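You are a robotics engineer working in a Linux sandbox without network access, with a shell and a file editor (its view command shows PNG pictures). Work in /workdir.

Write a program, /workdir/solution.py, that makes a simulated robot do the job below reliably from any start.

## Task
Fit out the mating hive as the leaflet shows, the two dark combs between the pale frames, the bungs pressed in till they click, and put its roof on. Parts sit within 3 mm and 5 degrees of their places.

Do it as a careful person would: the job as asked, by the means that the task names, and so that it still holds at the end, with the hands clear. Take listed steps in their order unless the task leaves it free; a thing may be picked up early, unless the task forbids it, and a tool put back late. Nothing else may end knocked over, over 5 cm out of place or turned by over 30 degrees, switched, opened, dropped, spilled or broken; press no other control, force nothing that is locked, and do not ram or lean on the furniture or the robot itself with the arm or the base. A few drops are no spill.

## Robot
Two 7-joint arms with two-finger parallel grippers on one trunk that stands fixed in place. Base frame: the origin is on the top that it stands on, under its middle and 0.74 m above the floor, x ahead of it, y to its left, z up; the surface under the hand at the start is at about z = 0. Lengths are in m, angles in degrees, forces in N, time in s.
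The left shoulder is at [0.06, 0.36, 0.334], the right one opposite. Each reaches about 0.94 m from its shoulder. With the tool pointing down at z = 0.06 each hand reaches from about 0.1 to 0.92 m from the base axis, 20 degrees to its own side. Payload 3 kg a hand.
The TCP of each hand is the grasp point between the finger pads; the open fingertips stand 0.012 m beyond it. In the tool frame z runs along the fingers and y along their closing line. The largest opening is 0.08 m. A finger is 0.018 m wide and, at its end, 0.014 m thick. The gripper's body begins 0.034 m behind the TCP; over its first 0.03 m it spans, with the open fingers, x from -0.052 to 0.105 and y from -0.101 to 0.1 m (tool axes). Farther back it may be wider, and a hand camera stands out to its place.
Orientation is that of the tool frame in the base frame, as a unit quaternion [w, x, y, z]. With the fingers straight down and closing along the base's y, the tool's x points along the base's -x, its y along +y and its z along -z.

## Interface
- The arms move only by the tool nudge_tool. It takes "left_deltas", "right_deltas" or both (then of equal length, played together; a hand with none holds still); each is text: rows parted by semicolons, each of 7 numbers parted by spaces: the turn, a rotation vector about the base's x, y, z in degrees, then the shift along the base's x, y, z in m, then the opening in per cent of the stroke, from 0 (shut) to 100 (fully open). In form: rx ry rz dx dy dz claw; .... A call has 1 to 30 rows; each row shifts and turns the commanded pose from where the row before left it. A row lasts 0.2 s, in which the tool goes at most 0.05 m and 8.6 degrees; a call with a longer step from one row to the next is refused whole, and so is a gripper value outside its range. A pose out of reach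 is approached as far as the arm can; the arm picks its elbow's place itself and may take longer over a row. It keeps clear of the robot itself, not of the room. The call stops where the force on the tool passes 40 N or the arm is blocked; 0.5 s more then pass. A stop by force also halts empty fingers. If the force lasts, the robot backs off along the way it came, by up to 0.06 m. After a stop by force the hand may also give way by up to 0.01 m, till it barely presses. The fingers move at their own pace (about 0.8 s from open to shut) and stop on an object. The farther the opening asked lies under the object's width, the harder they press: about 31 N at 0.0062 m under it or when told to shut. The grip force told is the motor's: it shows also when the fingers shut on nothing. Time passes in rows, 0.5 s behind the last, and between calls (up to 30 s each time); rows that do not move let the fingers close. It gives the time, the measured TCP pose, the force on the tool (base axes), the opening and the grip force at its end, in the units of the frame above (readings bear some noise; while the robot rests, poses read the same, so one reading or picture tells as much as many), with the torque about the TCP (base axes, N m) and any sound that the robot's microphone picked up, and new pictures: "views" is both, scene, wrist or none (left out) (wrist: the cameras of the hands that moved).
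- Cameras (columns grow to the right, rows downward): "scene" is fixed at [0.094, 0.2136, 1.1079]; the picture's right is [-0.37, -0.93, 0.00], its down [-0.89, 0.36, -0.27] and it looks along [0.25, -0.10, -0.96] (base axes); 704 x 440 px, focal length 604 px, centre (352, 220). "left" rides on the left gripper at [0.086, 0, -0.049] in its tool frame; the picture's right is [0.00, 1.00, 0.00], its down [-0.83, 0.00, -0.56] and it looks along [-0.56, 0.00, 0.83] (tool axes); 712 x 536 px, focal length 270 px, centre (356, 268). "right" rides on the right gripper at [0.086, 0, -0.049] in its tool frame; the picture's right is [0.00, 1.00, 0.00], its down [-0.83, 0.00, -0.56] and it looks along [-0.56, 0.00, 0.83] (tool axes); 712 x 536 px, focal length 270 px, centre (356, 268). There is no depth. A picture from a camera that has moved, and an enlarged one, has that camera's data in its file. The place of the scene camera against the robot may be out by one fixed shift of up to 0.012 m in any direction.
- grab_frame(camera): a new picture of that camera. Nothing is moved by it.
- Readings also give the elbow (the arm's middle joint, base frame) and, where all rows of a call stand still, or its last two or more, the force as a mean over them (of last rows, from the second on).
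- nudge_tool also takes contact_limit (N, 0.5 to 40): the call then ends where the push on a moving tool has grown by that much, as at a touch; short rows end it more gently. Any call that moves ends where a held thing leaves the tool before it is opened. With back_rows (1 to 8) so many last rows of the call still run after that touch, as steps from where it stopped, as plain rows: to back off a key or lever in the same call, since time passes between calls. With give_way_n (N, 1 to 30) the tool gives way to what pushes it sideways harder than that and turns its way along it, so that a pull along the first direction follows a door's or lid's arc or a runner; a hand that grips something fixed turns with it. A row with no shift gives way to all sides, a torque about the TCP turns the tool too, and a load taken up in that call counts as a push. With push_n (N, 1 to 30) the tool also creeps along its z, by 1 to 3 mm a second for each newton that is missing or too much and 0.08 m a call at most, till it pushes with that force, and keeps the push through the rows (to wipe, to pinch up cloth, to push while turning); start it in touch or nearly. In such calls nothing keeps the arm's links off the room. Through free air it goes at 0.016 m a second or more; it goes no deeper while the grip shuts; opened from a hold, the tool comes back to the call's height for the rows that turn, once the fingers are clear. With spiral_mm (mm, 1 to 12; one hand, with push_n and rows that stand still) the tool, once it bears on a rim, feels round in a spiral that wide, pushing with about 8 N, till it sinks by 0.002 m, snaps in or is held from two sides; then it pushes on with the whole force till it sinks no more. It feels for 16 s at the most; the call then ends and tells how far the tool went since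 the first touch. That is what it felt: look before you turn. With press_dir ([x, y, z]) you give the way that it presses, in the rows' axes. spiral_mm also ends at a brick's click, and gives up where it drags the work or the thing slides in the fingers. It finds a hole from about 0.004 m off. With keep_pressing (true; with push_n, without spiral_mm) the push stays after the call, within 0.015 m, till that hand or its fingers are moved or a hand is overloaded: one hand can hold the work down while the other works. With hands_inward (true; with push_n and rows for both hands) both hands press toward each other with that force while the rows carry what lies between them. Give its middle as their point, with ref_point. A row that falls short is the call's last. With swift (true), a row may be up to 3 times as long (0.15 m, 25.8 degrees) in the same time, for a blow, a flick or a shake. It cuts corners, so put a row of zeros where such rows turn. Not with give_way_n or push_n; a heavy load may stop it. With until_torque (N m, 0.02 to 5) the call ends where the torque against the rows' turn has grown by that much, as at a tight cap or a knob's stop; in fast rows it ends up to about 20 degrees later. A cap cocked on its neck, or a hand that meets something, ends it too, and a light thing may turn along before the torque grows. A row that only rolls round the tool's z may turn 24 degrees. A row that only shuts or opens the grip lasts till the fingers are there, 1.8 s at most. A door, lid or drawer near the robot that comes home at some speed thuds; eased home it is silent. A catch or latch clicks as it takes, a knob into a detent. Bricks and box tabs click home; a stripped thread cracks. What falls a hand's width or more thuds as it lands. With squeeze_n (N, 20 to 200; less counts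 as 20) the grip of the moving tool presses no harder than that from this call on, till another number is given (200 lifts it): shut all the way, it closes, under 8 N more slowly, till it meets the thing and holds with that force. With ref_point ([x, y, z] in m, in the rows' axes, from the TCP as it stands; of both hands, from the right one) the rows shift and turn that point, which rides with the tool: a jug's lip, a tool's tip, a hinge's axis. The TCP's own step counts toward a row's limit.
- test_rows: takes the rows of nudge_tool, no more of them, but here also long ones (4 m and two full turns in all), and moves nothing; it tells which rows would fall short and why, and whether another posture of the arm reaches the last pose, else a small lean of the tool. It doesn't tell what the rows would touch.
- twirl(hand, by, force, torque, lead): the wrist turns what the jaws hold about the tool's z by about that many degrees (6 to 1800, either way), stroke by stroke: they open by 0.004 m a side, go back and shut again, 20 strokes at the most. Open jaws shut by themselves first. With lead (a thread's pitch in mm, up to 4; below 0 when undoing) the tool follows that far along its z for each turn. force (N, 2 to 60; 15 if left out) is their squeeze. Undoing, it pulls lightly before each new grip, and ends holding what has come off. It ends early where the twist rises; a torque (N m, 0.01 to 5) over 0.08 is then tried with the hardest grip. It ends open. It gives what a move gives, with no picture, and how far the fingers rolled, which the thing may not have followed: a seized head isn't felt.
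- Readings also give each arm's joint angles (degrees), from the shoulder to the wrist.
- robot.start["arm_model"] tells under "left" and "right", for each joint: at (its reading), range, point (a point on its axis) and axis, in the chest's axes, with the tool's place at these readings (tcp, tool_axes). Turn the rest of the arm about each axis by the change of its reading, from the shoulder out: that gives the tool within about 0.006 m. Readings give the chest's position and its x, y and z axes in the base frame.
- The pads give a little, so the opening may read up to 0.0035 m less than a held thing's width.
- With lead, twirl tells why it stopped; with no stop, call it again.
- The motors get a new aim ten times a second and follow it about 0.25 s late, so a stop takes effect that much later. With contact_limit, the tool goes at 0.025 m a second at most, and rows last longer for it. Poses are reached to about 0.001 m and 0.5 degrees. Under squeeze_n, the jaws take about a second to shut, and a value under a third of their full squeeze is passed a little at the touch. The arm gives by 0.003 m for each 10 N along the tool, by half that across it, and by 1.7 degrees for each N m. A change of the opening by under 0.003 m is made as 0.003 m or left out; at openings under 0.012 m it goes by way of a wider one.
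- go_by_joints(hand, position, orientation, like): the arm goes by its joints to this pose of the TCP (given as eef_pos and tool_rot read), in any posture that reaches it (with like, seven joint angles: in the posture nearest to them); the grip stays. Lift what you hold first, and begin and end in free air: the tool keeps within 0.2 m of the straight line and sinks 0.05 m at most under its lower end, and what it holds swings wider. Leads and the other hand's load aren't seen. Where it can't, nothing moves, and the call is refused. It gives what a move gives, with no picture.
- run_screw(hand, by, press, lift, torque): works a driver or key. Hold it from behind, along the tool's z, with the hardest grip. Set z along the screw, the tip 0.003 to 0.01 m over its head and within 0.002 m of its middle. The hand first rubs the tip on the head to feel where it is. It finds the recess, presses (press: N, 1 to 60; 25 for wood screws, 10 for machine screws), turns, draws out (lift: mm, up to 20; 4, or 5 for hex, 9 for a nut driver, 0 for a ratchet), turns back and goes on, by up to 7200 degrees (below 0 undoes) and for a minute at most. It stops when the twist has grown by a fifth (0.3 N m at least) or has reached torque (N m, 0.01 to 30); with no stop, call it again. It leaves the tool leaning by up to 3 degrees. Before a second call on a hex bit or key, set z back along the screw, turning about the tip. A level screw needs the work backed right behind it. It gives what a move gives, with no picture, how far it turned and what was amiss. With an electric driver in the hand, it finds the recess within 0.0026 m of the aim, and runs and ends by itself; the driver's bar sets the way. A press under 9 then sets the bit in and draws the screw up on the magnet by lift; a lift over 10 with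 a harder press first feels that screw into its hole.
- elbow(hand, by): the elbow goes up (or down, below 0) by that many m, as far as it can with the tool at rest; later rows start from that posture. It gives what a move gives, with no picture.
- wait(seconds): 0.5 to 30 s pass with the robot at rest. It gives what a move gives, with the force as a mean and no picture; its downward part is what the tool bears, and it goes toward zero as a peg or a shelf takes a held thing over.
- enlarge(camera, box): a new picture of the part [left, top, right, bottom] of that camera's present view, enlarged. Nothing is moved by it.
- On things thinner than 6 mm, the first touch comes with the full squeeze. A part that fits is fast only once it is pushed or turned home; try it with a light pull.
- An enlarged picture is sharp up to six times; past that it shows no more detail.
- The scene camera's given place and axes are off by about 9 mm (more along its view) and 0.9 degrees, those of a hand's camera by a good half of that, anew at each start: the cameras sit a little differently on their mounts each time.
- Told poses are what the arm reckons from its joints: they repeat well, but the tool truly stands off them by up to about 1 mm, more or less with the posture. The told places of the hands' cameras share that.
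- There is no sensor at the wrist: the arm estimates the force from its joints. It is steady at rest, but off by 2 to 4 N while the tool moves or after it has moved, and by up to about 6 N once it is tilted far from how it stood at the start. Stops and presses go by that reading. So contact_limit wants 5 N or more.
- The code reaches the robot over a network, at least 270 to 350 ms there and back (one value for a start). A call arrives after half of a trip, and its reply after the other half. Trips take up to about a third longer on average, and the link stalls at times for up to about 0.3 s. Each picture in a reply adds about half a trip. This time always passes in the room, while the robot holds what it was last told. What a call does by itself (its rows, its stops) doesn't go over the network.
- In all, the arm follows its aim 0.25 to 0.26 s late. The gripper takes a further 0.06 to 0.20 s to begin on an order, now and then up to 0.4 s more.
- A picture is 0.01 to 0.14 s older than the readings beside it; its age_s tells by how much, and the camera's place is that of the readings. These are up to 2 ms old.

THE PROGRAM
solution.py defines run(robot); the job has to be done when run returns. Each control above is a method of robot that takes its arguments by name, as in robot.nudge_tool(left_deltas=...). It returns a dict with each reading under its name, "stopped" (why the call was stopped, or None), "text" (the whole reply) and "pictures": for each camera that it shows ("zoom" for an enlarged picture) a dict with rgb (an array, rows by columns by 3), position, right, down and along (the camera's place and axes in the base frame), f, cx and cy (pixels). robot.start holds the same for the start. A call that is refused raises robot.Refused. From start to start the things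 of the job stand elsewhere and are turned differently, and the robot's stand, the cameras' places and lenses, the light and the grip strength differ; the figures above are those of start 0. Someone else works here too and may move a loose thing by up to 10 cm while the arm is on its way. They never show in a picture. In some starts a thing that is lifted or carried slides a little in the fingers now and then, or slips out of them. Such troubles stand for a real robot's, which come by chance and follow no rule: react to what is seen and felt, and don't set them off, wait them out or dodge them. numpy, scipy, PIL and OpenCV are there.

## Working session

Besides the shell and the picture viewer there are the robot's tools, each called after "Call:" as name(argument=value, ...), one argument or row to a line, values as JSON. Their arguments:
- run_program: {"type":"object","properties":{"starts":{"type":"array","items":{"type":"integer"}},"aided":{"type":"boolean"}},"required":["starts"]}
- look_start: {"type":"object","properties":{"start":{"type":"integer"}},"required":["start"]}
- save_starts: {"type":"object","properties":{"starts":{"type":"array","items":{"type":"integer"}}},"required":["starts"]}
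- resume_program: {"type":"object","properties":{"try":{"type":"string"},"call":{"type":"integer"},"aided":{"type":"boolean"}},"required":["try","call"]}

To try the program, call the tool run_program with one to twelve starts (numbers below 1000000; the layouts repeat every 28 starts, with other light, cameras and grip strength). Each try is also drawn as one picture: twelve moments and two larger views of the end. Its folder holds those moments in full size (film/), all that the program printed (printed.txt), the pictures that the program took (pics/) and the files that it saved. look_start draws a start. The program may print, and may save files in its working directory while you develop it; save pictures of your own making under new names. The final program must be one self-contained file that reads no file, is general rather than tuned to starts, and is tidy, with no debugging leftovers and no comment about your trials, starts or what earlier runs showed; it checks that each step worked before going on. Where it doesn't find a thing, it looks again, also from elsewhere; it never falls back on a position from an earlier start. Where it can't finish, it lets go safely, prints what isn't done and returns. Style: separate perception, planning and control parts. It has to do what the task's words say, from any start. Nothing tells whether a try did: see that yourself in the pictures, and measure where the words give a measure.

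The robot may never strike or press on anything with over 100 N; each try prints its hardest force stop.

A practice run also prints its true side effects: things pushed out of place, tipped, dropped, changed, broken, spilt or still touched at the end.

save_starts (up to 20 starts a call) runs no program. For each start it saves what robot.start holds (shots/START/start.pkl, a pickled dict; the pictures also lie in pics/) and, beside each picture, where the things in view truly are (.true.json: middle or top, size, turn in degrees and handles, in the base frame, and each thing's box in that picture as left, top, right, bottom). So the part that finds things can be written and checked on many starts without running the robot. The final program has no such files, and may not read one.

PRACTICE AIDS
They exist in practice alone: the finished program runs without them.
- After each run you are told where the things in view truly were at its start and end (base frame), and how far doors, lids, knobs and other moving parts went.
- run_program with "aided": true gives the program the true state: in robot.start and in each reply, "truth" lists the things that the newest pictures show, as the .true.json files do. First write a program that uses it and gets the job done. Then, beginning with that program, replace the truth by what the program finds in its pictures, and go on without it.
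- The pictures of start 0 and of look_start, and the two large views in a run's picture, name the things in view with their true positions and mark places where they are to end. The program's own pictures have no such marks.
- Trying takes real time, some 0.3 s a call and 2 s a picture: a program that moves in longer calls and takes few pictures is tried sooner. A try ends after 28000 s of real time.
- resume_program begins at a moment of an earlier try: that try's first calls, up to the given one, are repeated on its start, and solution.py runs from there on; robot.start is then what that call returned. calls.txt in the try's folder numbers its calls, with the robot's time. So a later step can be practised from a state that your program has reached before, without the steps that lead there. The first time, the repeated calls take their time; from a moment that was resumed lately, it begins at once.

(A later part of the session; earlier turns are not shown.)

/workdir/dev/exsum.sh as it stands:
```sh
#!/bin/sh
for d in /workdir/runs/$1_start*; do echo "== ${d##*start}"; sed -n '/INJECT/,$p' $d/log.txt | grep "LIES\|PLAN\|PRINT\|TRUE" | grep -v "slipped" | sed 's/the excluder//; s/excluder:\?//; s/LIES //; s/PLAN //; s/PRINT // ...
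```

```bash
cd /workdir && sed -n '/INJECT/,$p' runs/043_start1063/log.txt | cut -c1-190 | sed -n '91,150p' | grep -v "    fit"
```

```text
#86 t=219.2 nudge r n=2  p=[ 339.4 -294.2  287. ] F=[ 11.4 -26.9   0.4] M=[ 0.78  0.12 -0.06] w=20.1  
#87 t=219.2 grab_frame right
PRINT excluder: the right hand can't make out the excluder
#88 t=221.5 nudge r n=4  p=[ 345.5 -306.   301.4] F=[-2.5  1.6 -1.1] M=[-0.13  0.02 -0.24] w=20.1  
#89 t=222.5 nudge r n=1  p=[ 353.4 -319.8  312.7] F=[-2.8  2.8 -0.4] M=[-0.38 -0.27 -0.16] w=20.1  
PLAN fit excluder left cost 3.4 tilt -15 FROM HAND (20, 0, 112) w6 MEET 5.1s
STEP hand_over
#90 t=228.7 nudge r n=1  p=[ 353.3 -319.6  312.4] F=[-2.8  2.8 -0.3] M=[-0.38 -0.24 -0.14] w=20.1  
#91 t=230.0 go_by l n=1  p=[ 299.4 -227.4  319.6] F=[-1.   0.1  0.1] M=[-0.08  0.01  0.04] w=5.9  
#92 t=230.0 grab_frame left
#93 t=231.9 go_by r n=1  p=[ 358.2 -327.2  316.4] F=[-2.3  2.  -1.4] M=[-0.27 -0.11 -0.15] w=20.1  
#94 t=233.6 nudge r n=4  p=[ 343.6 -301.   274.7] F=[ 2.1 -8.2 -3. ] M=[-0.3   0.11 -0.09] w=20.1  
#95 t=233.6 grab_frame right
#96 t=235.7 nudge r n=2  p=[ 331.2 -282.4  266.8] F=[-3.7  3.2 -1.3] M=[-0.31 -0.06 -0.13] w=20.1 stopped in row 2 (left hand): the force on the tool passed its limit at 43 N (the readings a
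PRINT excluder: the right hand was stopped: stopped in row 2 (left hand): the force on the tool passed its limit at 43 N (the readings are from after the stop); the commanded pose is now the
#97 t=237.5 nudge r n=4  p=[ 344.3 -305.2  282.3] F=[-3.6  1.  -1.9] M=[-0.17 -0.01 -0.23] w=20.1  
#98 t=238.7 nudge r n=2  p=[ 361.2 -335.   302.5] F=[-4.   1.4 -0.7] M=[-0.36 -0.05 -0.31] w=20.1  
PLAN fit excluder left cost 3.4 tilt -15 FROM HAND (20, 0, 112) w6 MEET 4.3s
STEP hand_over
#99 t=244.1 nudge r n=1  p=[ 361.5 -334.9  302.7] F=[-4.3  1.2 -1.6] M=[-0.27 -0.03 -0.39] w=20.1  
#100 t=245.9 go_by l n=1  p=[ 296.3 -262.4  313.6] F=[-0.3 -0.5  0.2] M=[ 0.02  0.09 -0.19] w=5.9 stopped (left hand): the force on the tool passed its limit at 53 N (the readings are from a
PRINT excluder: the left arm didn't arrive: stopped (left hand): the force on the tool passed its limit at 53 N (the readings are from after the stop); the commanded pose is now the measured
STEP put_back
STEP set_down
#101 t=250.9 go_by r n=1  p=[ 379.9 -699.3  414.1] F=[ 1.2  1.3 -0.5] M=[-0.03  0.18 -0.14] w=20.1  
#102 t=253.2 go_by l n=1  p=[ 346.2 -362.7  363.3] F=[-2.1  0.7 -0.8] M=[-0.14 -0.12 -0.03] w=5.9  
#103 t=254.8 go_by l n=1  p=[ 295.7 -412.   432.6] F=[ 0.3  2.3 -1. ] M=[-0.36 -0.14 -0.22] w=5.9  
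#104 t=258.5 go_by l n=1  p=[ 268.2 -124.8  291. ] F=[-1.   1.1  0.2] M=[-0.22 -0.11 -0.07] w=5.9  
#105 t=260.1 go_by l n=1  p=[239.8  12.8 270. ] F=[-0.1  1.2 -1. ] M=[-0.02 -0.22  0.04] w=5.9  
#106 t=260.1 grab_frame left
#107 t=261.8 nudge l n=1  p=[240.1  13.4 269.9] F=[-1.1  1.3 -0.8] M=[ 0.02 -0.25  0.08] w=5.9  
#108 t=268.8 nudge l n=18 {'contact_limit': 6.0} p=[239.7  12.4 124. ] F=[ 0.4  1.2 -0.1] M=[-0.17  0.09  0.06] w=5.9 stopped in row 16 (left hand): TOUCH 
#109 t=270.7 nudge l n=1  p=[240.2  12.9 123.8] F=[-0.2  1.2 -0.1] M=[-0.14  0.05  0.04] w=77.5  
#110 t=272.4 nudge l n=4  p=[240.1  12.9 153.9] F=[ 0.6  2.  -0.7] M=[-0.13  0.12 -0.04] w=77.5  
#111 t=274.0 nudge l n=4  p=[240.2  13.2 270.8] F=[-0.8  1.5 -0.4] M=[ 0.02 -0.09 -0.09] w=77.5  
#112 t=274.0 grab_frame left
  best EXCLUDER sup=0.00 col=0.00 n=0 [0. 0. 0.] [0. 0. 0.] 0.6s
STEP look_round
#113 t=279.9 go_by l n=1  p=[246.3 106.  145. ] F=[-0.5  1.7  1.2] M=[ 0.02 -0.24  0.07] w=77.5  
#114 t=281.9 go_by l n=1  p=[364.6 132.4 236.1] F=[-0.5  2.8 -1.2] M=[ 0.1  -0.18 -0.02] w=77.5  
#115 t=284.9 go_by l n=1  p=[379.8 359.5 413.7] F=[ 0.2  1.9 -0.8] M=[-0.26 -0.03  0.02] w=77.5  
#116 t=288.3 go_by r n=1  p=[ 511.8 -278.3  396.2] F=[1.3 1.2 0.5] M=[-0.08  0.07 -0.11] w=20.1  
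#117 t=291.3 go_by r n=1  p=[231.2  59.5 383.8] F=[2.9 1.3 0.5] M=[-0.09  0.24 -0.27] w=20.1  ['LIKE [ 41.  -4.  22. 113.   9.  94.  17.] GOT [ 34.  -4.  30. 113.   9.  94.  17.]']
#118 t=291.3 grab_frame right
#119 t=293.9 go_by r n=1  p=[222.   23.9 289.5] F=[2.2 1.3 1.4] M=[-0.05  0.11  0.02] w=20.1  
#120 t=293.9 grab_frame right
#121 t=297.4 go_by r n=1  p=[194.   84.2 289.7] F=[ 2.3  0.3 -0.7] M=[ 0.07  0.11 -0.14] w=20.1  ['LIKE [ 61. -11.   8. 138.  17.  55.  77.] GOT [ 56. -11.  14. 138.  18.  55.  76.]']
#122 t=297.4 grab_frame right
#123 t=302.6 go_by r n=1  p=[284.4  46.7 289.8] F=[0.3 1.3 0.7] M=[-0.06 -0.03  0.03] w=20.1  
```

```bash
cd /workdir && sed -n '/INJECT/,$p' runs/043_start1059/log.txt | cut -c1-190 | grep -v "    fit" | head -70
```

```text
INJECT drop excluder
#35 t=97.4 nudge l n=4  p=[ 414.8 -156.1  272.1] F=[-0.6  2.5 -0.9] M=[-0.28  0.    0.05] w=11.0  
#36 t=98.7 nudge l n=1  p=[ 414.8 -156.1  272.1] F=[-0.6  2.5 -0.9] M=[-0.29  0.    0.02] w=0.0  
#37 t=100.0 nudge l n=1  p=[ 414.7 -156.1  272. ] F=[-0.7  2.6 -1. ] M=[-0.28 -0.02  0.02] w=20.0  
PRINT excluder: the excluder slipped out of the left hand
STEP look_round
#38 t=102.8 go_by l n=1  p=[379.8 360.  414.1] F=[-0.4  0.7  1.5] M=[-0.07 -0.06  0.05] w=20.0  
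#39 t=105.5 go_by r n=1  p=[ 459.3 -156.2  380.3] F=[ 1.6 -0.2  0.7] M=[ 0.14  0.05 -0.03] w=80.0  
#40 t=105.5 grab_frame right
#41 t=109.1 go_by r n=1  p=[ 349.2 -193.   354.3] F=[0.1 0.3 1.6] M=[ 0.05 -0.11  0.03] w=80.0  
#42 t=109.1 grab_frame right
#43 t=112.7 go_by r n=1  p=[ 387.9 -115.   289.5] F=[-0.6  0.   3.3] M=[-0.17 -0.18 -0.04] w=80.0  
#44 t=112.7 grab_frame right
#45 t=118.1 go_by r n=1  p=[ 435.6 -201.2  289.5] F=[-0.6  0.6  0.9] M=[ 0.01 -0.06 -0.08] w=80.0  
#46 t=118.1 grab_frame right
  best EXCLUDER sup=0.00 col=0.00 n=0 [0. 0. 0.] [0. 0. 0.] 1.1s
  free EXCLUDER sup=0.95 col=0.66 n=510 [519.4 -97.4  32.4] [-100.14    6.37   88.64] mid [464.28 -97.19  22.63] 5.4s
  best GATE sup=0.90 col=0.84 n=372 [ 466.8 -253.3    2.4] [   0.16  -75.89 -116.19] 1.7s
  free GATE sup=0.90 col=0.58 n=372 [ 466.8 -253.5    3.4] [  -1.5   -75.88 -114.21] mid [ 487.84 -209.81   15.59] 4.8s
  changes ['gate']
LIES excluder #46 mid [464. -97.  23.] up [-0.11  0.98  0.17]
PLAN fit excluder right cost 5.3 tilt -9  (-20, 0, 112) w6  3.2s
STEP take
#47 t=145.0 nudge r n=1  p=[ 435.6 -201.2  289.4] F=[-0.6  0.6  0.7] M=[ 0.02 -0.06 -0.08] w=80.0  
#48 t=147.6 go_by r n=1  p=[ 520.7 -117.3  185.6] F=[ 1.3 -0.4 -0.4] M=[ 0.01  0.01 -0.09] w=80.0  
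#49 t=147.6 grab_frame right
#50 t=151.9 nudge r n=4  p=[ 520.2 -116.9   86. ] F=[0.3 1.  1.3] M=[-0.03 -0.26 -0.04] w=80.0  
#51 t=151.9 grab_frame right
#52 t=156.1 nudge r n=12 {'contact_limit': 6.0} p=[ 490.1 -114.7   53.3] F=[ 1.6 -0.1  1.8] M=[ 0.1  -0.03  0.07] w=80.0  
TRUE before c=[465. -97.  21.] tilt=100 z=[0.0, 0.043] depth 15 slope 46.0
STEP scoop
#53 t=160.4 nudge r n=17 {'contact_limit': 15.0} p=[ 455.4 -108.   101.4] F=[2.1 2.1 1.2] M=[-0.01 -0.07 -0.16] w=80.0  
TRUE after c=[448. -94.  42.] tilt=136 z=[0.0, 0.085] want [419. -92.  61.]
#54 t=162.1 nudge r n=1  p=[ 455.2 -108.   100.9] F=[1.7 0.4 0. ] M=[ 0.07  0.02 -0.07] w=5.3  
#55 t=163.9 nudge r n=4  p=[ 473.2 -109.1  120.8] F=[-0.2  1.9  0.5] M=[-0.16 -0.07 -0.08] w=5.3  
#56 t=165.2 nudge r n=2  p=[ 473.  -108.1  181. ] F=[ 1.   1.  -0.3] M=[ 0.03  0.01 -0.08] w=5.3  
STEP insert
#57 t=169.0 go_by r n=1  p=[ 344.1 -241.9  271.8] F=[1.3 0.4 0.6] M=[ 0.04 -0.09 -0.06] w=5.3  
#58 t=169.0 grab_frame right
  best HIVE sup=0.86 col=0.42 n=536 [ 289.8 -201.8    0.1] [-0.07 -0.    6.68] 1.4s
  changes ['hive']
PRINT excluder: the hive isn't seen where it was
PLAN fit excluder right cost 6.7 tilt -6 FROM HAND (-20, 0, 112) w6  0.0s
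STEP insert
#59 t=175.9 go_by r n=1  p=[ 313.3 -241.1  272.6] F=[ 1.2 -0.5 -0.9] M=[-0.04 -0.03  0.01] w=5.3  
#60 t=175.9 grab_frame right
#61 t=177.8 nudge r n=1  p=[ 312.1 -240.7  274.8] F=[-0.3  0.5 -0.2] M=[-0.06 -0.22 -0.1 ] w=5.3  
#62 t=179.1 nudge r n=2  p=[ 312.2 -240.8  254.4] F=[-0.2  0.9  0.9] M=[-0.15 -0.06  0.08] w=5.3  
#63 t=179.1 grab_frame right
#64 t=182.4 nudge r n=12 {'contact_limit': 8.0} p=[ 311.9 -240.7  248.1] F=[ 0.5 -0.4  4.1] M=[ 0.02 -0.12 -0.08] w=5.3 stopped in row 8 (right hand): TOUCH 
#65 t=183.7 nudge r n=2  p=[ 311.6 -240.9  256. ] F=[ 0.4 -0.3 -0.2] M=[-0.02 -0.21 -0.23] w=5.3  
#66 t=183.7 grab_frame right
#67 t=186.8 nudge r n=12 {'contact_limit': 8.0} p=[ 311.7 -240.9  247.8] F=[0.2 0.5 1. ] M=[ 0.08 -0.14  0.04] w=5.3 stopped in row 8 (right hand): TOUCH 
#68 t=188.1 nudge r n=2  p=[ 311.2 -241.4  256.4] F=[ 0.3  2.2 -1.3] M=[-0.1  -0.08 -0.13] w=5.3  
#69 t=188.1 grab_frame right
#70 t=191.5 nudge r n=12 {'contact_limit': 8.0} p=[ 310.8 -241.8  247.6] F=[-0.7 -1.   0.7] M=[ 0.11 -0.13  0.05] w=5.3 stopped in row 8 (right hand): TOUCH 
#71 t=192.8 nudge r n=2  p=[ 310.8 -242.   256. ] F=[-0.2 -0.5 -0.7] M=[-0.05 -0.07 -0.2 ] w=5.3  
#72 t=192.8 grab_frame right
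#73 t=196.2 nudge r n=12 {'contact_limit': 8.0} p=[ 310.8 -240.1  247.5] F=[0.5 0.  2.4] M=[ 0.01 -0.07  0.07] w=5.3 stopped in row 8 (right hand): TOUCH 
#74 t=197.5 nudge r n=2  p=[ 310.9 -240.2  256. ] F=[-0.2 -0.3 -0.2] M=[ 0.02 -0.17 -0.13] w=5.3  
#75 t=197.5 grab_frame right
#76 t=200.8 nudge r n=12 {'contact_limit': 8.0} p=[ 309.5 -241.4  247.8] F=[-0.5  1.5  2.9] M=[-0.03 -0.21  0.12] w=5.3 stopped in row 8 (right hand): TOUCH 
#77 t=202.1 nudge r n=2  p=[ 309.5 -241.6  256.5] F=[0.9 0.2 0.6] M=[ 0.08 -0.15 -0.12] w=5.3  
#78 t=202.1 grab_frame right
#79 t=205.6 nudge r n=13 {'contact_limit': 8.0} p=[ 311.6 -241.5  247.8] F=[-0.4  1.6  2.5] M=[-0.15 -0.2   0.05] w=5.3 stopped in row 9 (right hand): TOUCH 
#80 t=206.8 nudge r n=2  p=[ 311.5 -241.3  256.2] F=[ 0.   0.6 -0.2] M=[-0.14 -0.14 -0.18] w=5.3  
#81 t=206.8 grab_frame right
#82 t=210.5 nudge r n=13 {'contact_limit': 8.0} p=[ 310.8 -243.   247.9] F=[0.3 0.1 0.9] M=[-0.04 -0.19  0.13] w=5.3 stopped in row 8 (right hand): TOUCH 
#83 t=211.8 nudge r n=2  p=[ 310.7 -243.1  256.7] F=[-0.5  1.2 -1.1] M=[-0.14 -0.15 -0.15] w=5.3  
#84 t=211.8 grab_frame right
```

```bash
cd /workdir && cat src/h_job.py
```

```text
class Job:
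    """Carries out the leaflet's steps and checks each of them."""

    # Where to aim (mm from the measured seat) after each time that a part has caught on an edge.
    OFFSETS = ((0, 0), (0, 0.8), (0, -0.8), (1, 0), (-1, 0), (0, 1.6), (0, -1.6), (2, 0), (-2, 0), (0, 0))
    TOLERANCE = 4.5 * MM  # a part that hasn't sunk into its seat stands off by more than this

    def __init__(self, robot):
        self.link, self.scene = Link(robot), Scene()
        self.hands = [Hand(self.link, name) for name in HANDS]
        self.planner, self.watch = Planner(self.scene, self.hands), Watch(self.scene)
        self.attempts = []  # hands and contacts of the strokes begun in the present move

    # ----- getting about

    def travel(self, hand, posture, tool=None):
        if tool is not None or np.abs(hand.joints - posture).max() > 5:
            *vias, last = self.planner.route(hand, posture)
            for via in vias:
                hand.go(via)
            hand.go(last, tool)

    def make_way(self, hand, rest=None):
        """Send the other arm to its rest."""
        other = self.planner.other(hand)
        rest = self.planner.rest(other) if rest is None else rest
        try:
            self.travel(other, rest)
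        except Trouble:
            self.travel(hand, self.planner.rest(hand))
            self.travel(other, rest)

    def approach(self, hand, stroke):
        self.attempts.append((hand, stroke.contact))
        self.make_way(hand, stroke.rest)
        self.travel(hand, stroke.path[-1], stroke.entry)
        hand.stroke = stroke

    def withdraw(self, hand, legs=None):
        """Leave the present stroke, or its first legs, the way the tool came; gently at first."""
        stroke, hand.stroke, gentle = hand.stroke, None, 0.03
        try:
            for start, end in list(zip(stroke.way, stroke.way[1:]))[:legs] if stroke else ():
                direction = unit((end - start)[:3, 3])
                length = direction @ (end - hand.aim)[:3, 3]
                for stretch, step in ((min(length, gentle), 0.008), (length - gentle, 0.03)):
                    if stretch > MM:
                        hand.move(shift(*stretch * direction) @ hand.aim, step)
                gentle = 0.0 if length > MM else gentle
        except Slip:
            hand.stroke = stroke
            raise

    # ----- looking

    def look(self, hand):
        return hand.look(self.planner.other(hand))

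    def look_at(self, hand, target, yaws=range(0, 360, 45), pitches=(0,), distances=(0.45,)):
        """A list with a picture of a point, empty if the arm can't get there."""
        try:
            self.travel(hand, *self.planner.viewpoint(hand, target, yaws, pitches, distances))
        except Trouble:
            return []
        return [self.look(hand)]

    def survey(self):
        """Find the hive, align both cameras on it, and find all other things."""
        views = []
        for x, y in ((0.34, 0.33), (0.45, 0.2), (0.4, 0.45)):
            for hand in self.hands:
                views += self.look_at(hand, (x, y * hand.side, 0), (0,), distances=(0.58,))
            self.watch.first_sight_of_hive(views[-2:])
            if self.scene.hive.pose is not None:
                break
        else:
            raise Trouble("the hive is nowhere to be seen")
        for hand in self.hands:
            views += self.align_camera(hand, [view for view in views if view.camera is hand.camera])
        for thing in self.missing():
            self.watch.find(thing, views)

    def align_camera(self, hand, earlier):
        """Look at the hive from round about, from more sides if need be, to align a camera. Returns the new views."""
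        self.make_way(hand)
        hive, views = self.scene.hive, []
        middle = apply(hive.pose, [0, 0, 0.08])
        toward = heading(middle - hand.arm.shoulder)
        for swings in ((-70, 0, 70), (-35, 35, 110)):
            for swing, pitches in zip(swings, ((15, 25, 5), (30, 40, 20), (20, 10, 30))):
                yaws = toward + swing * hand.side + np.array([0, -20, 20])
                views += self.look_at(hand, middle, yaws, pitches, (0.34, 0.42, 0.5))
            views += self.look_at(hand, middle + [0.22, 0.15 * hand.side, -0.08])
            pose = calibrate(hand.camera, earlier + views, hive.pose)
            if pose is not None:
                hive.pose = pose
                return views
        raise Trouble(f"the hive's edges are not clear enough to align the {hand.name} camera")

    def missing(self):
        return [thing for thing in self.scene.things
                if thing.pose is None and thing not in [hand.load for hand in self.hands]]

    def onlookers(self, point):
        """The hands, first the one that is better placed to look at a point."""
        return sorted(self.hands,
                      key=lambda hand: abs(np.linalg.norm(hand.arm.shoulder - point) - 0.5) + bool(hand.load))

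    def look_round(self, point):
        """Pictures of a place on the table from above and from the sides."""
        target, views = np.r_[point[:2], 0.05], []
        for hand in self.onlookers(target):
            if len(views) < 3:
                self.make_way(hand)
                views += self.look_at(hand, target, pitches=(0, 10), distances=(0.42, 0.5))
                for yaw in heading(target - hand.arm.shoulder) + np.array([0, -110, 110]):
                    views += self.look_at(hand, target, yaw + np.array([0, -25, 25]), (22, 32), (0.33, 0.4))
        return views

    def look_for_missing(self):
        """Look where things went missing, and then at the table from more places, until every thing is found."""
        views = []
        for thing in self.missing():
            if thing.lost_at is not None:
                views = self.look_round(thing.lost_at)
                if views:
                    self.watch.find(thing, views, thing.lost_at)
                    self.watch.notice_changes(views, [thing])
        for x, y in ((0.15, 0.2), (0.15, -0.2), (-0.05, 0.35), (-0.05, -0.35), (0.2, 0.45), (0.2, -0.45), (0.25, 0)):
            if not self.missing():
                return
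            target = shift(x, y)[:3, 3] + self.scene.centre
            hand = self.onlookers(target)[0]
            self.make_way(hand)
            views += self.look_at(hand, target, pitches=(0, 15), distances=(0.45, 0.55))
            for thing in self.missing() if views else ():
                self.watch.find(thing, views)

    def close_in(self, hand, thing, stroke):
        """Bring the tool near to its place on a thing, watching for changes. Returns the way that is left."""
        planned, back = thing.pose, shift_between(*stroke.way[:2])
        for near in (False, True):
            if near:
                hand.move(back @ thing.pose @ inverse(planned) @ stroke.contact)
            view = self.look(hand)
            seen = self.watch.follow(thing, view)
            others = [] if near else self.watch.notice_changes([view], [thing])
            if others or not seen or not close(planned, thing.pose, 0.008, 6):
                raise Trouble(f"the {(others or [thing])[0].name} is not where it was")
        contact = thing.pose @ inverse(planned) @ stroke.contact
        return blend(back @ contact, contact, 0.25), contact

    def measure_load(self, hand, view):
        """Measure how a thing sits in the fingers. A hold in which it has swung far won't do for fitting it."""
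        pose = self.watch.free_pose(hand.load.shape, [hand.load_pose], view, hand.tool, Watch.HELD)
        swung = None if pose is not None else self.watch.swung_pose(hand.load, hand.load_pose, view, hand.tool)
        if swung is not None:
            hand.grasp = Grasp(replace(hand.grasp.hold, fits=False), inverse(swung) @ hand.tool, hand.grasp.cost)
            raise Trouble(f"the {hand.load.name} has swung in the {hand.name} hand")
        if pose is None:
            raise Trouble(f"the {hand.load.name} can't be made out in the {hand.name} hand")
        hand.grasp = replace(hand.grasp, tool=inverse(pose) @ hand.tool)

    # ----- moving things

    def scoop(self, hand, thing, grasp):
        """With one finger under a plate's edge, tilt the plate up until it lies along that finger."""
        moved = hand.aim @ inverse(grasp.scoop[0])
        if hand.feel([moved @ pose for pose in grasp.scoop[1:]], 15.0):
            raise Trouble(f"the {thing.name} doesn't tilt up")
        hand.stroke = replace(hand.stroke, way=[hand.aim, raised(hand.aim, 0.08)])

    def take(self, thing, plan):
        hand, grasp = plan.hand, plan.grasp
        hand.set_opening(grasp.opening)
        self.approach(hand, plan.pick)
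        near, contact = self.close_in(hand, thing, plan.pick)
        if hand.feel([hand.trimmed(near), hand.trimmed(contact)]):
            if gap(hand.tool, contact)[0] > 3 * MM:
                raise Trouble(f"the {hand.name} hand met something on the way to the {thing.name}")
            hand.move(raised(hand.tool, 0.5 * MM))
        if grasp.scoop:
            self.scoop(hand, thing, grasp)
        hand.grip(thing, grasp if grasp.scoop else replace(grasp, tool=inverse(thing.pose) @ hand.tool))
        hand.stroke = self.planner.way_off(hand)
        self.withdraw(hand)

    def meet(self, giver, meeting):
        self.travel(giver, meeting.arrive.rest, meeting.leave.contact)
        self.measure_load(giver, self.look(giver))
        self.travel(meeting.hand, meeting.arrive.path[-1], meeting.arrive.entry)

    def hand_over(self, plan):
        giver, taker, meeting = plan.hand, plan.fitter, plan.meeting
        thing = giver.load
        taker.set_opening(meeting.grasp.opening)
        try:
            self.meet(giver, meeting)
        except OutOfReach:
            self.make_way(giver)
            self.meet(giver, meeting)
        taker.stroke, pose = meeting.arrive, giver.load_pose
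        for standoff in (0.06, 0.03):
            taker.move(pose @ meeting.grasp.tool @ shift(z=-standoff))
            pose = self.watch.offered_pose(thing, pose, self.look(taker))
            if pose is None:
                raise Trouble(f"the {taker.name} hand can't make out the {thing.name}")
            if gap(pose, giver.load_pose)[1] > 90:
                giver.origin = None if giver.origin is None else giver.origin @ inverse(giver.load_pose) @ pose
                giver.grasp = replace(giver.grasp, tool=inverse(pose) @ giver.tool)
                raise Trouble(f"the {thing.name} is the other way round")
        contact = taker.trimmed(pose @ meeting.grasp.tool)
        if taker.feel([contact @ shift(z=-0.025), contact]):
            raise Trouble(f"the {taker.name} hand met something on the way to the {thing.name}")
        taker.grip(thing, replace(meeting.grasp, tool=inverse(pose) @ taker.tool))
        giver.stroke, taker.stroke = meeting.leave, None
        giver.let_go()
        self.withdraw(giver)

    def set_down(self, plan):
        """Lower the held thing until it stands, and let it go."""
        hand, thing = plan.hand, plan.hand.load
        self.approach(hand, plan.place)
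        force = 6.0
        try:
            self.measure_load(hand, self.look(hand))
        except Trouble:
            force = 12.0  # it may have swung in the fingers, and the table is to swing it back
        goal = plan.target @ hand.grasp.tool
        hand.move(shift_between(*plan.place.way) @ goal)
        if not hand.feel([raised(goal, 0.006)], force, 0.01):
            hand.feel([raised(goal, -3 * MM)], step=MM)
        self.scene.set_pose(thing, hand.load_pose)
        hand.let_go()
        self.withdraw(hand)
        self.watch.follow(thing, self.look(hand))

    def slide(self, thing, plan):
        """Land the fingertips softly on a thing and draw it along; in stages if it leans and so may sink."""
        hand = plan.hand
        hand.set_opening(max(plan.opening, 0.06))
        self.approach(hand, plan.stroke)
        _, contact = self.close_in(hand, thing, plan.stroke)
        hand.set_opening(plan.opening)
        if hand.feel([hand.trimmed(raised(contact, 6 * MM))]):
            raise Trouble(f"the {hand.name} hand met something on the way to the {thing.name}")
        start, way = hand.aim, line(hand.aim, plan.motion @ hand.aim, 0.004)
        stage = 4 if self.scene.leans(thing) else len(way)
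        for first in range(0, len(way), stage):
            depth = 0.012 if stage == len(way) else 0.04
            if not hand.rub(way[first:first + stage], depth, (3.5 if thing.shape is ROOF else 2.5) * MM):
                self.planner.failures += self.attempts[-1:]
                break
        moved = hand.aim @ inverse(start)
        self.scene.set_pose(thing, raised(moved, -moved[2, 3]) @ thing.pose)
        hand.move(raised(hand.aim, 0.02), step=0.008)
        hand.move(raised(hand.aim, 0.05))
        self.withdraw(hand)
        hand.set_opening(Hand.STROKE)
        self.watch.follow(thing, self.look(hand))

    # ----- fitting

    def seat_in_view(self, part, seat, view, screens):
        """Where a view shows a seat that was planned for; a bung's is in the crown board."""
        base = self.scene.crown if part.shape is BUNG else self.scene.hive
        pose = self.watch.steady_pose(base, view, screens)
        if pose is None:
            self.watch.notice_changes([view])
            raise Trouble(f"the {base.name} isn't seen where it was")
        hive = pose @ inverse(base.seat) if part.shape is BUNG else pose
        return min(self.scene.seats(part, hive), key=lambda option: gap(option, seat)[1])

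    def preview_seat(self, part, plan):
        """Measure a seat with the empty hand, for a part that will hide it."""
        plan.fitter.set_opening(Hand.STROKE)
        self.approach(plan.fitter, plan.place)
        plan.fitter.stroke = None
        return self.seat_in_view(part, plan.target, self.look(plan.fitter), Boxes.of([]))

    def line_up(self, hand, seat, measured):
        """The aim that puts the held part on its seat, from a new picture."""
        part, view = hand.load, self.look(hand)
        self.measure_load(hand, view)
        if measured is None:
            measured = self.seat_in_view(part, seat, view, part.shape.bulk.at(hand.load_pose))
        return hand.trimmed(measured @ hand.grasp.tool)

    def insert(self, hand, stroke, seat, measured):
        """Lower the held part onto its seat, lining it up before each narrow place and after each snag.

        Returns how far over its seat it has stopped.
        """
        part, stops = hand.load, [stop * MM for stop in hand.load.stops]
        self.approach(hand, stroke)
        goal = self.line_up(hand, seat, measured)
        for waypoint in stroke.way[:1:-1]:
            hand.move(shift_between(stroke.way[1], waypoint) @ raised(goal, stops[0]))
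        hand.move(raised(hand.aim, stops[0] - (hand.aim - goal)[2, 3]), step=0.015)
        height, snags, offset = stops[0], list(self.OFFSETS), np.eye(4)
        while snags:
            goal, drop = offset @ self.line_up(hand, seat, measured), release_height(part, hand.grasp)
            onward = max([stop for stop in stops if stop < height] + [drop or -2 * MM])
            first = max(height - 0.022, onward)
            try:
                touched = (hand.feel([raised(goal, height), raised(goal, first)], 8.0, 0.002)
                           or first > onward and hand.feel([raised(goal, onward)], 8.0))
            except OutOfReach:
                if (hand.tool - goal)[2, 3] > drop + 0.015:
                    raise
                return (hand.tool - goal)[2, 3]
            left = (hand.tool - goal)[2, 3]
            if left < drop + part.slack * MM and (touched or onward not in stops):
                return left
            height = onward
            if touched or onward not in stops:
                height = min(stop for stop in stops + [max(left + 0.006, stops[0])] if stop > left)
                offset = shift(*seat[:3, :2] @ snags.pop(0) * MM)
            hand.move(raised(hand.aim, height - (hand.aim - goal)[2, 3]), step=0.008)
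        raise Trouble(f"the {part.name} doesn't go in")

    def press_home(self, hand, height, clicks):
        """Feel round for the hole if the bung stands on its rim, and push, harder each time, until it clicks."""
        if height > 3.5 * MM:
            hand.spiral(5 * MM, 12.0)
        for force in (24.0, 30.0, 37.0):
            if self.link.clicks == clicks:
                hand.feel([raised(hand.tool, -(5 + 0.35 * force) * MM)], force, 1.5 * MM)
        if self.link.clicks == clicks:
            raise Trouble(f"the {hand.load.name} doesn't click")
        hand.load.clicked = True

    def shake_down(self, hand, seat):
        """Nudge a frame to and fro between the opened fingers, in case it has landed beside its notches."""
        ways = [shift(*seat[:3, 1] * across * MM) @ hand.aim for across in (-1.5, 1.5, -2.3, 2.3, 0)]
        hand.play([pose for pose in ways for _ in range(2)])

    def sits_right(self, hand, part, seat, measured):
        """Measure a part that has been let go, and compare that with its seat."""
        view = self.look(hand)
        seat = self.seat_in_view(part, seat, view, Boxes.of([])) if part.shape is not ROOF else measured
        pose = self.watch.free_pose(part.shape, [part.pose, seat], view, upright_frame(part.shape, part.pose),
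                                    [(1.5, 1.5, 1.5, 1, 1, 1), *Watch.LOOSE], [part])
        if pose is None:
            return None
        part.pose = pose
        return self.sits_at(part, seat)

    def sits_at(self, part, seat):
        middle = shift(*part.shape.middle)
        return close(part.pose @ middle, seat @ middle, self.TOLERANCE, 5 if part.shape is not BUNG else 180)

    def has_landed_right(self, part):
        """Whether a part is in its seat already, or in its twin's, which then becomes its own."""
        if part.pose is None or part.shape is BUNG and not part.clicked:
            return False
        for twin in self.scene.twins(part):
            if any(self.sits_at(part, seat) for seat in self.scene.seats(twin)):
                part.seat, twin.seat = twin.seat, part.seat
                return True
        return False

    def fit(self, part, plan):
        measured = self.preview_seat(part, plan) if part.shape in (CROWN, ROOF) else None
        if plan.pick:
            self.take(part, plan)
        if plan.meeting:
            self.hand_over(plan)
        hand, clicks = plan.fitter, self.link.clicks
        height = self.insert(hand, plan.place, plan.target, measured)
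        if part.shape is BUNG:
            self.press_home(hand, height, clicks)
        drop = release_height(part, hand.grasp)
        part.pose = raised(hand.load_pose, -drop)
        hand.let_go(2.5 * MM)
        if drop:
            self.shake_down(hand, plan.target)
        self.withdraw(hand, legs=2)
        hand.set_opening(Hand.STROKE)
        verdict = part.clicked or self.sits_right(hand, part, plan.target, measured)
        if not verdict:
            self.travel(hand, *self.planner.viewpoint(hand, part.middle, range(0, 360, 45), (0, 15), (0.28, 0.35)))
            verdict = self.sits_right(hand, part, plan.target, measured)
        if not verdict:
            self.scene.set_pose(part, None if verdict is None else part.pose)
            raise Trouble(f"the {part.name} doesn't sit right")
        self.scene.count_fitted(part)

    # ----- the job

    def put_back(self, hand):
        self.set_down(self.planner.putting_back(hand))

    def advance(self, part, keep_hold):
        """Make the next move toward fitting a part."""
        for hand in self.hands:
            hand.check_load()
            self.withdraw(hand)
        for hand in self.hands:
            if hand.load and (hand.load is not part or part.shape in (CROWN, ROOF) or not keep_hold):
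                self.put_back(hand)
        self.look_for_missing()
        if part in self.missing():
            raise DeadEnd(f"the {part.name} isn't found")
        if self.has_landed_right(part):
            return self.scene.count_fitted(part)
        thing, plan = self.planner.next_move(part)
        if isinstance(plan, Slide):
            self.slide(thing, plan)
        elif plan.final:
            self.fit(part, plan)
        else:
            self.take(thing, plan)
            self.set_down(plan)

    def do_step(self, part):
        """Fit one part, planning anew after each trouble and looking for the part anew after a dead end."""
        tries_in_hand, dead_ends, self.planner.failures = 0, 0, []
        for _ in range(14):
            if part in self.scene.fitted or dead_ends == 3:
                break
            tries_in_hand = tries_in_hand + 1 if any(hand.load for hand in self.hands) else 0
            self.attempts = []
            try:
                self.advance(part, keep_hold=tries_in_hand <= 3)
            except DeadEnd as trouble:
                print(f"{part.name}: {trouble}")
                part.lose()
                tries_in_hand, dead_ends = 3, dead_ends + 1
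            except Trouble as trouble:
                print(f"{part.name}: {trouble}")
                self.planner.failures += self.attempts[-1:] * (4 if isinstance(trouble, OutOfReach) else 1)
        if part not in self.scene.fitted:
            raise Trouble(f"the {part.name} could not be fitted")

    def stand_clear(self):
        """Empty both hands and take them to their rests."""
        for action, hand in itertools.product((self.withdraw, self.put_back, self.make_way), self.hands):
            try:
                if action != self.put_back or hand.load:
                    action(hand)
            except Trouble as trouble:
                print(f"{hand.name} hand: {trouble}")

    def run(self):
        try:
            self.survey()
            for part in self.scene.parts:
                self.do_step(part)
        except Exception as trouble:  # whatever it is, the hands are to end empty and clear
            print(f"Stopped: {trouble!r}")
        if self.scene.centre is not None:
            self.stand_clear()
        undone = [part.name for part in self.scene.parts if part not in self.scene.fitted]
        print(f"Not done: {', '.join(undone)}." if undone else "The hive is fitted out.")


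def run(robot):
    Job(robot).run()
```

```bash
cd /workdir && cat dev/inject_ex.py && grep -n "HIVE" runs/043_start1059/log.txt | cut -c1-170 | sed -n '1,4p;8,22p' && ls runs/043_start1059 && cat runs/043_start1059/printed.txt | head -20
```

```text
# ---- practice only: lets chosen parts fall once while they are carried, and goes on past parts that fail
_DROP = {}
def _arm_drops(robot, names):
    rng = np.random.default_rng(int(robot.start["pictures"]["left"]["rgb"].sum()) % 99991 if "left" in robot.start.get("pictures", {}) else 1)
    for n in names: _DROP[n] = rng.uniform(0.04, 0.16) if rng.random() < 0.5 else rng.uniform(0.16, 0.45)
    if "gate" in _DROP and rng.random() < 0.4: _DROP["gate"] += 0.4
    LOG("DROPS", {k: round(v, 2) for k, v in _DROP.items()})
_play, _go = Hand.play, Hand.go
def _drop(hand):
    thing = hand.load; del _DROP[thing.name]
    LOG("INJECT drop", thing.name)
    hand.load = None
    hand.opening = min(hand.grasp.hold.width * MM + 5 * MM, 0.08); _play(hand, [hand.aim] * 4)
    hand.opening = 0.0; _play(hand, [hand.aim])
    hand.load = thing
    if hand.holds_on: LOG("INJECT still held")
    hand.check_load()
def _play2(self, poses, **k):
    name = self.load.name if self.load else None
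    if name in _DROP and not k:
        d = np.cumsum(np.linalg.norm(np.diff([p[:3, 3] for p in [self.aim] + poses], axis=0), axis=1))
        if d[-1] > _DROP[name]:
            i = int(np.searchsorted(d, _DROP[name])) + 1
            _play(self, poses[:i]); _drop(self)
            return _play(self, poses[i:])
        _DROP[name] -= d[-1]
    return _play(self, poses, **k)
def _go2(self, posture, tool=None):
    name = self.load.name if self.load else None
    if name in _DROP:
        d = gap(self.tool, self.arm.tool(posture))[0]
        if d > _DROP[name]:
            _go(self, self.joints + (posture - self.joints) * max(_DROP[name] / d, 0.1)); _drop(self)
        else: _DROP[name] -= d
    return _go(self, posture, tool)
Hand.play, Hand.go = _play2, _go2
_step = Job.do_step
def _lenient(self, part):
    try: _step(self, part)
    except Trouble as e:
        print("FAILED", e, "at", None if part.pose is None else _show(part.pose))
        self.stand_clear()
        if part.shape is CROWN: self.scene.parts[:] = [p for p in self.scene.parts if p.shape is not BUNG]
        if part.pose is None: self.scene.things.remove(part)
Job.do_step = _lenient
def _tr(link):
    t = [t for t in link.reply.get("truth", []) if t["name"] == "queen excluder"]
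    return t and f"c={(np.array(t[0]['centre'])*1000).round()} tilt={t[0].get('tilt')} z={t[0].get('foot_top_z')}"
_scoop = Job.scoop
def _scoop2(self, hand, thing, grasp):
    LOG("TRUE before", _tr(self.link), "depth", grasp.hold.depth, "slope", np.degrees(np.arccos(abs(grasp.scoop[0][2, 1]))).round())
    _scoop(self, hand, thing, grasp)
    LOG("TRUE after", _tr(self.link), "want", (apply(hand.tool @ inverse(grasp.tool), EXCLUDER.middle) * 1000).round())
Job.scoop = _scoop2
def run(robot):
    job = Job(robot)
    _arm_drops(robot, [])
    rng = np.random.default_rng(int(robot.start["pictures"]["left"]["rgb"].sum()) % 99991)
    _DROP["excluder"] = rng.uniform(0.14, 0.38)
    LOG("DROPS", _DROP)
    job.survey()
    job.do_step(job.scene.excluder)
    print("END", job.scene.excluder in job.scene.fitted)
7:  best HIVE sup=0.92 col=0.39 n=439 [ 330.1 -206.6    1.3] [-0.37 -0.12 -0.04] 1.1s
8:  best HIVE sup=0.94 col=0.44 n=541 [ 331.2 -193.6    0.1] [ 0.2  -0.19 -0.25] 1.2s
102:    fit HIVE s=1.5 sup=0.22 n=504 d=[-1.67  0.51  0.46] r=[ 0.   -0.02  0.  ] -> [ 322.9 -199.8    0.4] [ 0.   -0.02 -0.08]
103:    fit HIVE s=6 sup=0.39 n=505 d=[-6.69  1.88  0.11] r=[-0.   -0.01  6.68] -> [ 317.9 -198.4    0.1] [-0.   -0.01  6.6 ]
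118:    fit HIVE s=1.5 sup=0.96 n=507 d=[ 0.18  0.35 -0.05] r=[-0.04 -0.04 -0.01] -> [ 290.  -201.4    0.1] [-0.11 -0.04  6.67]
123:    fit HIVE s=1.5 sup=0.96 n=508 d=[ 0.3  -0.19  0.03] r=[-0.01 -0.07  0.01] -> [ 290.1 -201.9    0.2] [-0.09 -0.07  6.69]
128:    fit HIVE s=1.5 sup=0.96 n=505 d=[ 0.42  0.   -0.27] r=[-0.03 -0.09  0.  ] -> [ 290.2 -201.7   -0.1] [-0.1  -0.1   6.68]
133:    fit HIVE s=1.5 sup=0.96 n=507 d=[ 0.33  0.07 -0.12] r=[-0.02 -0.1   0.  ] -> [ 290.1 -201.7    0.1] [-0.09 -0.11  6.68]
138:    fit HIVE s=1.5 sup=0.96 n=506 d=[ 0.2   0.11 -0.08] r=[-0.03 -0.07 -0.  ] -> [ 290.  -201.7    0.1] [-0.11 -0.07  6.68]
143:    fit HIVE s=1.5 sup=0.96 n=505 d=[ 0.38 -0.02 -0.13] r=[-0.06 -0.07 -0.  ] -> [ 290.2 -201.8    0. ] [-0.13 -0.07  6.68]
148:    fit HIVE s=1.5 sup=0.97 n=504 d=[ 0.37  0.24 -0.07] r=[-0.01 -0.07  0.01] -> [ 290.2 -201.5    0.1] [-0.09 -0.07  6.69]
153:    fit HIVE s=1.5 sup=0.95 n=507 d=[ 0.34  0.07 -0.14] r=[-0.02 -0.07  0.01] -> [ 290.1 -201.7    0. ] [-0.09 -0.08  6.69]
158:    fit HIVE s=1.5 sup=0.96 n=506 d=[ 0.54 -0.15 -0.11] r=[-0.03 -0.1  -0.02] -> [ 290.4 -201.9    0.1] [-0.11 -0.1   6.66]
168:    fit HIVE s=1.5 sup=0.97 n=534 d=[ 0.28 -0.25  0.04] r=[-0.03 -0.08 -0.08] -> [ 290.1 -202.     0.2] [-0.1  -0.08  6.59]
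calls.txt
film
film.png
log.txt
pics
printed.txt
solution.py
state00.pkl
state_0022.pkl
state_0046.pkl
state_0058.pkl
v002.pkl
v004.pkl
v007.pkl
v009.pkl
v011.pkl
v013.pkl
v016.pkl
v018.pkl
v020.pkl
v022.pkl
v026.fits
v026.pkl
v028.fits
v028.pkl
v040.pkl
v042.pkl
v044.pkl
v046.pkl
v049.fits
v049.pkl
v051.fits
v051.pkl
v058.fits
v058.pkl
v060.fits
v060.pkl
v063.fits
v063.pkl
v066.fits
v066.pkl
v069.fits
v069.pkl
v072.fits
v072.pkl
v075.fits
v075.pkl
v078.fits
v078.pkl
v081.fits
v081.pkl
v084.fits
v084.pkl
v087.fits
v087.pkl
v095.fits
v095.pkl
excluder: the excluder slipped out of the left hand
excluder: the hive isn't seen where it was
END True
```

```bash
cd /workdir && for s in 1051 1052 1050; do echo == $s; sed -n '/INJECT/,$p' runs/043_start$s/log.txt | grep "LIES\|PLAN\|PRINT\|TRUE" | cut -c1-150 | head -32; done
```

```text
== 1051
PRINT excluder: the excluder slipped out of the left hand
LIES excluder #47 mid [417. -85.  19.] up [ 0.   -0.96  0.29]
PLAN fit excluder right cost 3.7 tilt 0  (75, 0, 86) w6 MEET 9.1s
TRUE before c=[417. -85.  19.] tilt=107 z=[0.0, 0.038] depth 15 slope 56.0
TRUE after c=[399. -82.  18.] tilt=106 z=[0.0, 0.036] want [355. -75.  79.]
PRINT excluder: the right hand missed the excluder
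LIES excluder #59 mid [417. -85.  19.] up [-0.   -0.96  0.29]
PLAN fit excluder right cost 3.8 tilt 0  (75, 0, 86) w6 MEET 12.7s
PRINT excluder: the excluder is not where it was
LIES excluder #70 mid [399. -82.  19.] up [ 0.   -0.96  0.27]
PLAN fit excluder right cost 3.8 tilt 0  (75, 0, 101) w6 MEET 12.7s
TRUE before c=[399. -82.  18.] tilt=106 z=[0.0, 0.036] depth 15 slope 56.0
TRUE after c=[384. -75.  18.] tilt=106 z=[0.0, 0.036] want [338. -74.  80.]
PRINT excluder: the right hand missed the excluder
LIES excluder #82 mid [399. -82.  18.] up [-0.   -0.96  0.27]
PLAN fit excluder right cost 3.9 tilt 0  (75, 0, 101) w6 MEET 11.7s
PRINT excluder: the excluder is not where it was
LIES excluder #93 mid [384. -75.  19.] up [ 0.   -0.96  0.27]
PLAN fit excluder right cost 3.8 tilt 0  (75, 0, 101) w6 MEET 12.5s
TRUE before c=[384. -75.  18.] tilt=106 z=[0.0, 0.036] depth 15 slope 56.0
TRUE after c=[369. -69.  18.] tilt=106 z=[0.0, 0.036] want [323. -69.  79.]
PRINT excluder: the right hand missed the excluder
LIES excluder #105 mid [384. -75.  18.] up [-0.   -0.96  0.27]
PLAN fit excluder right cost 3.8 tilt 0  (75, 0, 101) w6 MEET 8.5s
PRINT excluder: the excluder is not where it was
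LIES excluder #116 mid [369. -69.  18.] up [-0.    0.96  0.27]
PLAN fit excluder right cost 5.3 tilt 0  (-75, 0, 71) w6 MEET 7.9s
TRUE before c=[369. -69.  18.] tilt=106 z=[0.0, 0.036] depth 9 slope 56.0
TRUE after c=[357. -63.  18.] tilt=106 z=[0.0, 0.037] want [308. -63.  79.]
PRINT excluder: the right hand missed the excluder
LIES excluder #128 mid [369. -69.  18.] up [0.   0.96 0.27]
PLAN fit excluder right cost 5.9 tilt 0  (-75, 0, 86) w6 MEET 13.8s
== 1052
PRINT excluder: the excluder slipped out of the left hand
LIES excluder #45 mid [481. 177.  18.] up [-0.01  0.96  0.27]
PLAN fit excluder left cost 5.2 tilt 0  (-75, 0, 86) w6 MEET 12.6s
TRUE before c=[481. 178.  18.] tilt=74 z=[0.0, 0.036] depth 15 slope 63.0
TRUE after c=[463. 176.  17.] tilt=75 z=[0.0, 0.034] want [410. 185.  80.]
PRINT excluder: the left hand missed the excluder
LIES excluder #57 mid [480. 179.  18.] up [-0.    0.96  0.27]
PLAN fit excluder left cost 5.3 tilt 0  (-75, 0, 101) w6 MEET 8.3s
PRINT excluder: the excluder is not where it was
LIES excluder #68 mid [463. 176.  18.] up [ 0.01 -0.97  0.26]
PLAN fit excluder left cost 4.0 tilt 0  (75, 0, 101) w6 MEET 12.6s
TRUE before c=[463. 176.  17.] tilt=75 z=[0.0, 0.034] depth 15 slope 55.0
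TRUE after c=[449. 175.   8.] tilt=86 z=[0.0, 0.015] want [402. 180.  78.]
PRINT excluder: the left hand missed the excluder
LIES excluder #80 mid [463. 177.  17.] up [-0.   -0.97  0.26]
PLAN fit excluder left cost 4.3 tilt 0  (75, 0, 101) w6 MEET 12.5s
PRINT excluder: the excluder is not where it was
LIES excluder #91 mid [450. 175.   8.] up [ 0.    1.   -0.08]
PRINT excluder: there is no way to take the excluder to its seat
LIES excluder #99 mid [450. 175.   8.] up [-0.01  1.    0.08]
PRINT excluder: there is no way to take the excluder to its seat
LIES excluder #107 mid [450. 175.   8.] up [-0.01 -1.   -0.08]
PRINT excluder: there is no way to take the excluder to its seat
PRINT FAILED the excluder could not be fitted at None
PRINT END False
== 1050
PRINT excluder: the excluder slipped out of the left hand
LIES excluder #45 mid [239. 267.   4.] up [ 0.   -1.   -0.01]
PLAN slide excluder right cost 1.5 d=[  1.14   0.26 -29.98] r=[0. 0. 0.] 38.9s
LIES excluder #62 mid [259. 287.   4.] up [ 0.   -1.   -0.01]
PLAN relay second bung right cost 3.0 tilt -0  (0, 0, 15) w34  63.2s
PRINT excluder: the second bung is not where it was
LIES excluder #70 mid [259. 287.   4.] up [ 0.   -1.   -0.01]
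PLAN relay second bung right cost 4.6 tilt 0  (0, 0, 15) w34  64.7s
LIES excluder #90 mid [259. 287.   4.] up [ 0.   -1.   -0.01]
PLAN slide excluder right cost 1.6 d=[-29.97  -0.01  -1.23] r=[0. 0. 0.] 36.7s
LIES excluder #105 mid [283. 266.   3.] up [ 0.   -1.    0.01]
PRINT excluder: there is no way to take the excluder to its seat
LIES excluder #115 mid [284. 267.   4.] up [0. 1. 0.]
PRINT excluder: there is no way to take the excluder to its seat
LIES excluder #123 mid [283. 267.   4.] up [-0.    1.    0.01]
PRINT excluder: there is no way to take the excluder to its seat
PRINT FAILED the excluder could not be fitted at None
PRINT END False
```

```bash
cd /workdir && for d in runs/042_start*; do echo "== ${d##*start}"; sed -n '/INJECT/,$p' $d/log.txt | grep "LIES\|PLAN\|PRINT\|TRUE" | grep -v "slipped out" | sed 's/the excluder//; s/excluder:\?//; s/LIES //; s/PLAN //; s/PRINT //; s/ \+/ /g; s/ w6 / /; s/tilt [-0-9]* //; s/ [0-9.]*s$//; s/ d=\[.*//; s/cost //; s/\.\([] ]\)/\1/g' | tr '\n' '|' | cut -c1-900; echo; done
```

```text
== 1045
fit left 3.2 (0, 0, 102)|fit left 4.5 (-45, 0, 102)|END True|

== 1046
 #47 mid [ 544 -137 91] up [-0.6 0.01 0.8 ]|fit left 4.2 (0, 0, 102)|END True|

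== 1047
 #45 mid [380 392 28] up [ 0.34 0.94 -0.01]|fit left 4.5 (40, 0, 112)| the left hand missed | #56 mid [401 369 71] up [0.33 0.55 0.77]|fit left 4.8 (20, 0, 102)| is not where it was| #67 mid [382 381 28] up [-0.32 -0.95 0 ]|fit left 4.4 (-40, 0, 112)| the left hand missed | #78 mid [402 359 70] up [-0.32 -0.54 0.78]|fit left 6.1 (0, 0, 102)| is not where it was| #89 mid [384 371 27] up [0.31 0.95 0.01]|fit left 3.6 (40, 0, 112)| the left hand missed | #100 mid [403 349 68] up [0.31 0.55 0.77]|fit left 5.5 (45, 0, 102)| is not where it was| #111 mid [386 361 27] up [-0.31 0.95 -0.01]|fit left 2.3 (-40, 0, 0) MEET| the left hand missed | #122 mid [405 338 68] up [-0.3 0.55 -0.78]|fit left 4.5 (0, 0, 10) MEET| the feeder is not where it was| #141 mid [386 349 4] up [ 0 1 -0.01]|relay feeder right 8.6 (65, 0, 100) w3| #163 mid [386 349 4] up [ 0 1 -0.01]|slide left 5.7| #181 mid [371 325 3] 

== 1050
 #45 mid [411 147 34] up [0.22 0.94 0.25]|fit left 3.7 (40, 0, 112)| the left hand missed | #56 mid [388 141 61] up [0.21 0.57 0.79]|fit left 3.3 (20, 0, 102)| is not where it was| #67 mid [390 148 30] up [-0.23 -0.96 0.16]|fit left 9.1 (-40, 0, 112)| the left hand missed | #78 mid [352 141 70] up [-0.22 -0.35 0.91]|slide right 1.2| is not where it was| #91 mid [381 150 29] up [-0.23 -0.96 0.16]|fit right 4.2 (-75, 0, 11) MEET| is the other way round|

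== 1051
 #47 mid [418 -83 20] up [-0 0.96 0.29]|fit right 1.9 (-75, 0, 86) MEET| the right hand missed | #59 mid [381 -86 77] up [-0.77 0.56 0.29]|fit right 11.1 (-45, 0, 102)| is not where it was| #70 mid [407 -83 19] up [ 0 -0.96 0.27]|fit right 1.8 (75, 0, 101) MEET| the right hand missed | #82 mid [369 -86 76] up [ 0.77 -0.57 0.28]|slide left 1.3| is not where it was| #95 mid [395 -79 19] up [-0 0.96 0.27]|fit right 1.7 (-75, 0, 101) MEET| the right hand missed | #107 mid [356 -84 76] up [-0.77 0.57 0.27]|fit right 2.3 (-65, 0, 102) MEET| is not where it was| #118 mid [383 -74 18] up [ 0 -0.96 0.27]|fit right 1.9 (75, 0, 101) MEET| the right hand missed | #130 mid [345 -79 76] up [ 0.77 -0.57 0.28]|slide left 1.3| is not where it was| #143 mid [372 -70 18] up [ 0 -0.97 0.25]|fit right 2.2 (75, 0, 86) MEET| the right hand missed | #155 mid [335 -74 75] up [ 0.77 -0.57 0.27]|fit right 2.3 (65,

== 1052
 #45 mid [452 165 18] up [0.05 0.98 0.17]|fit left 10.4 (-40, 0, 112)| can't be made out in the left hand|

== 1055
fit left 2.2 (0, 0, 102)|END True|

== 1056
 #45 mid [487 45 56] up [0 0 1]|fit left 3.1 (0, 0, 102)|END True|

== 1057
 #45 mid [329 -15 75] up [0.75 0.65 0.08]| there is no way to take to its seat| #54 mid [328 -16 75] up [0.75 0.65 0.09]| there is no way to take to its seat| #62 mid [328 -16 76] up [0.75 0.65 0.09]| there is no way to take to its seat|FAILED could not be fitted at None|END False|

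== 1058
 #47 mid [ 405 -105 55] up [ 0.04 -0.46 0.89]|fit left 4.4 (-45, 0, 102)| can't be made out in the left hand|fit left 2.5 FROM HAND (-45, 0, 102)| can't be made out in the left hand|fit left 5.7 FROM HAND (-45, 0, 102)| can't be made out in the left hand|fit left 3.7 FROM HAND (-45, 0, 102)|END True|
```

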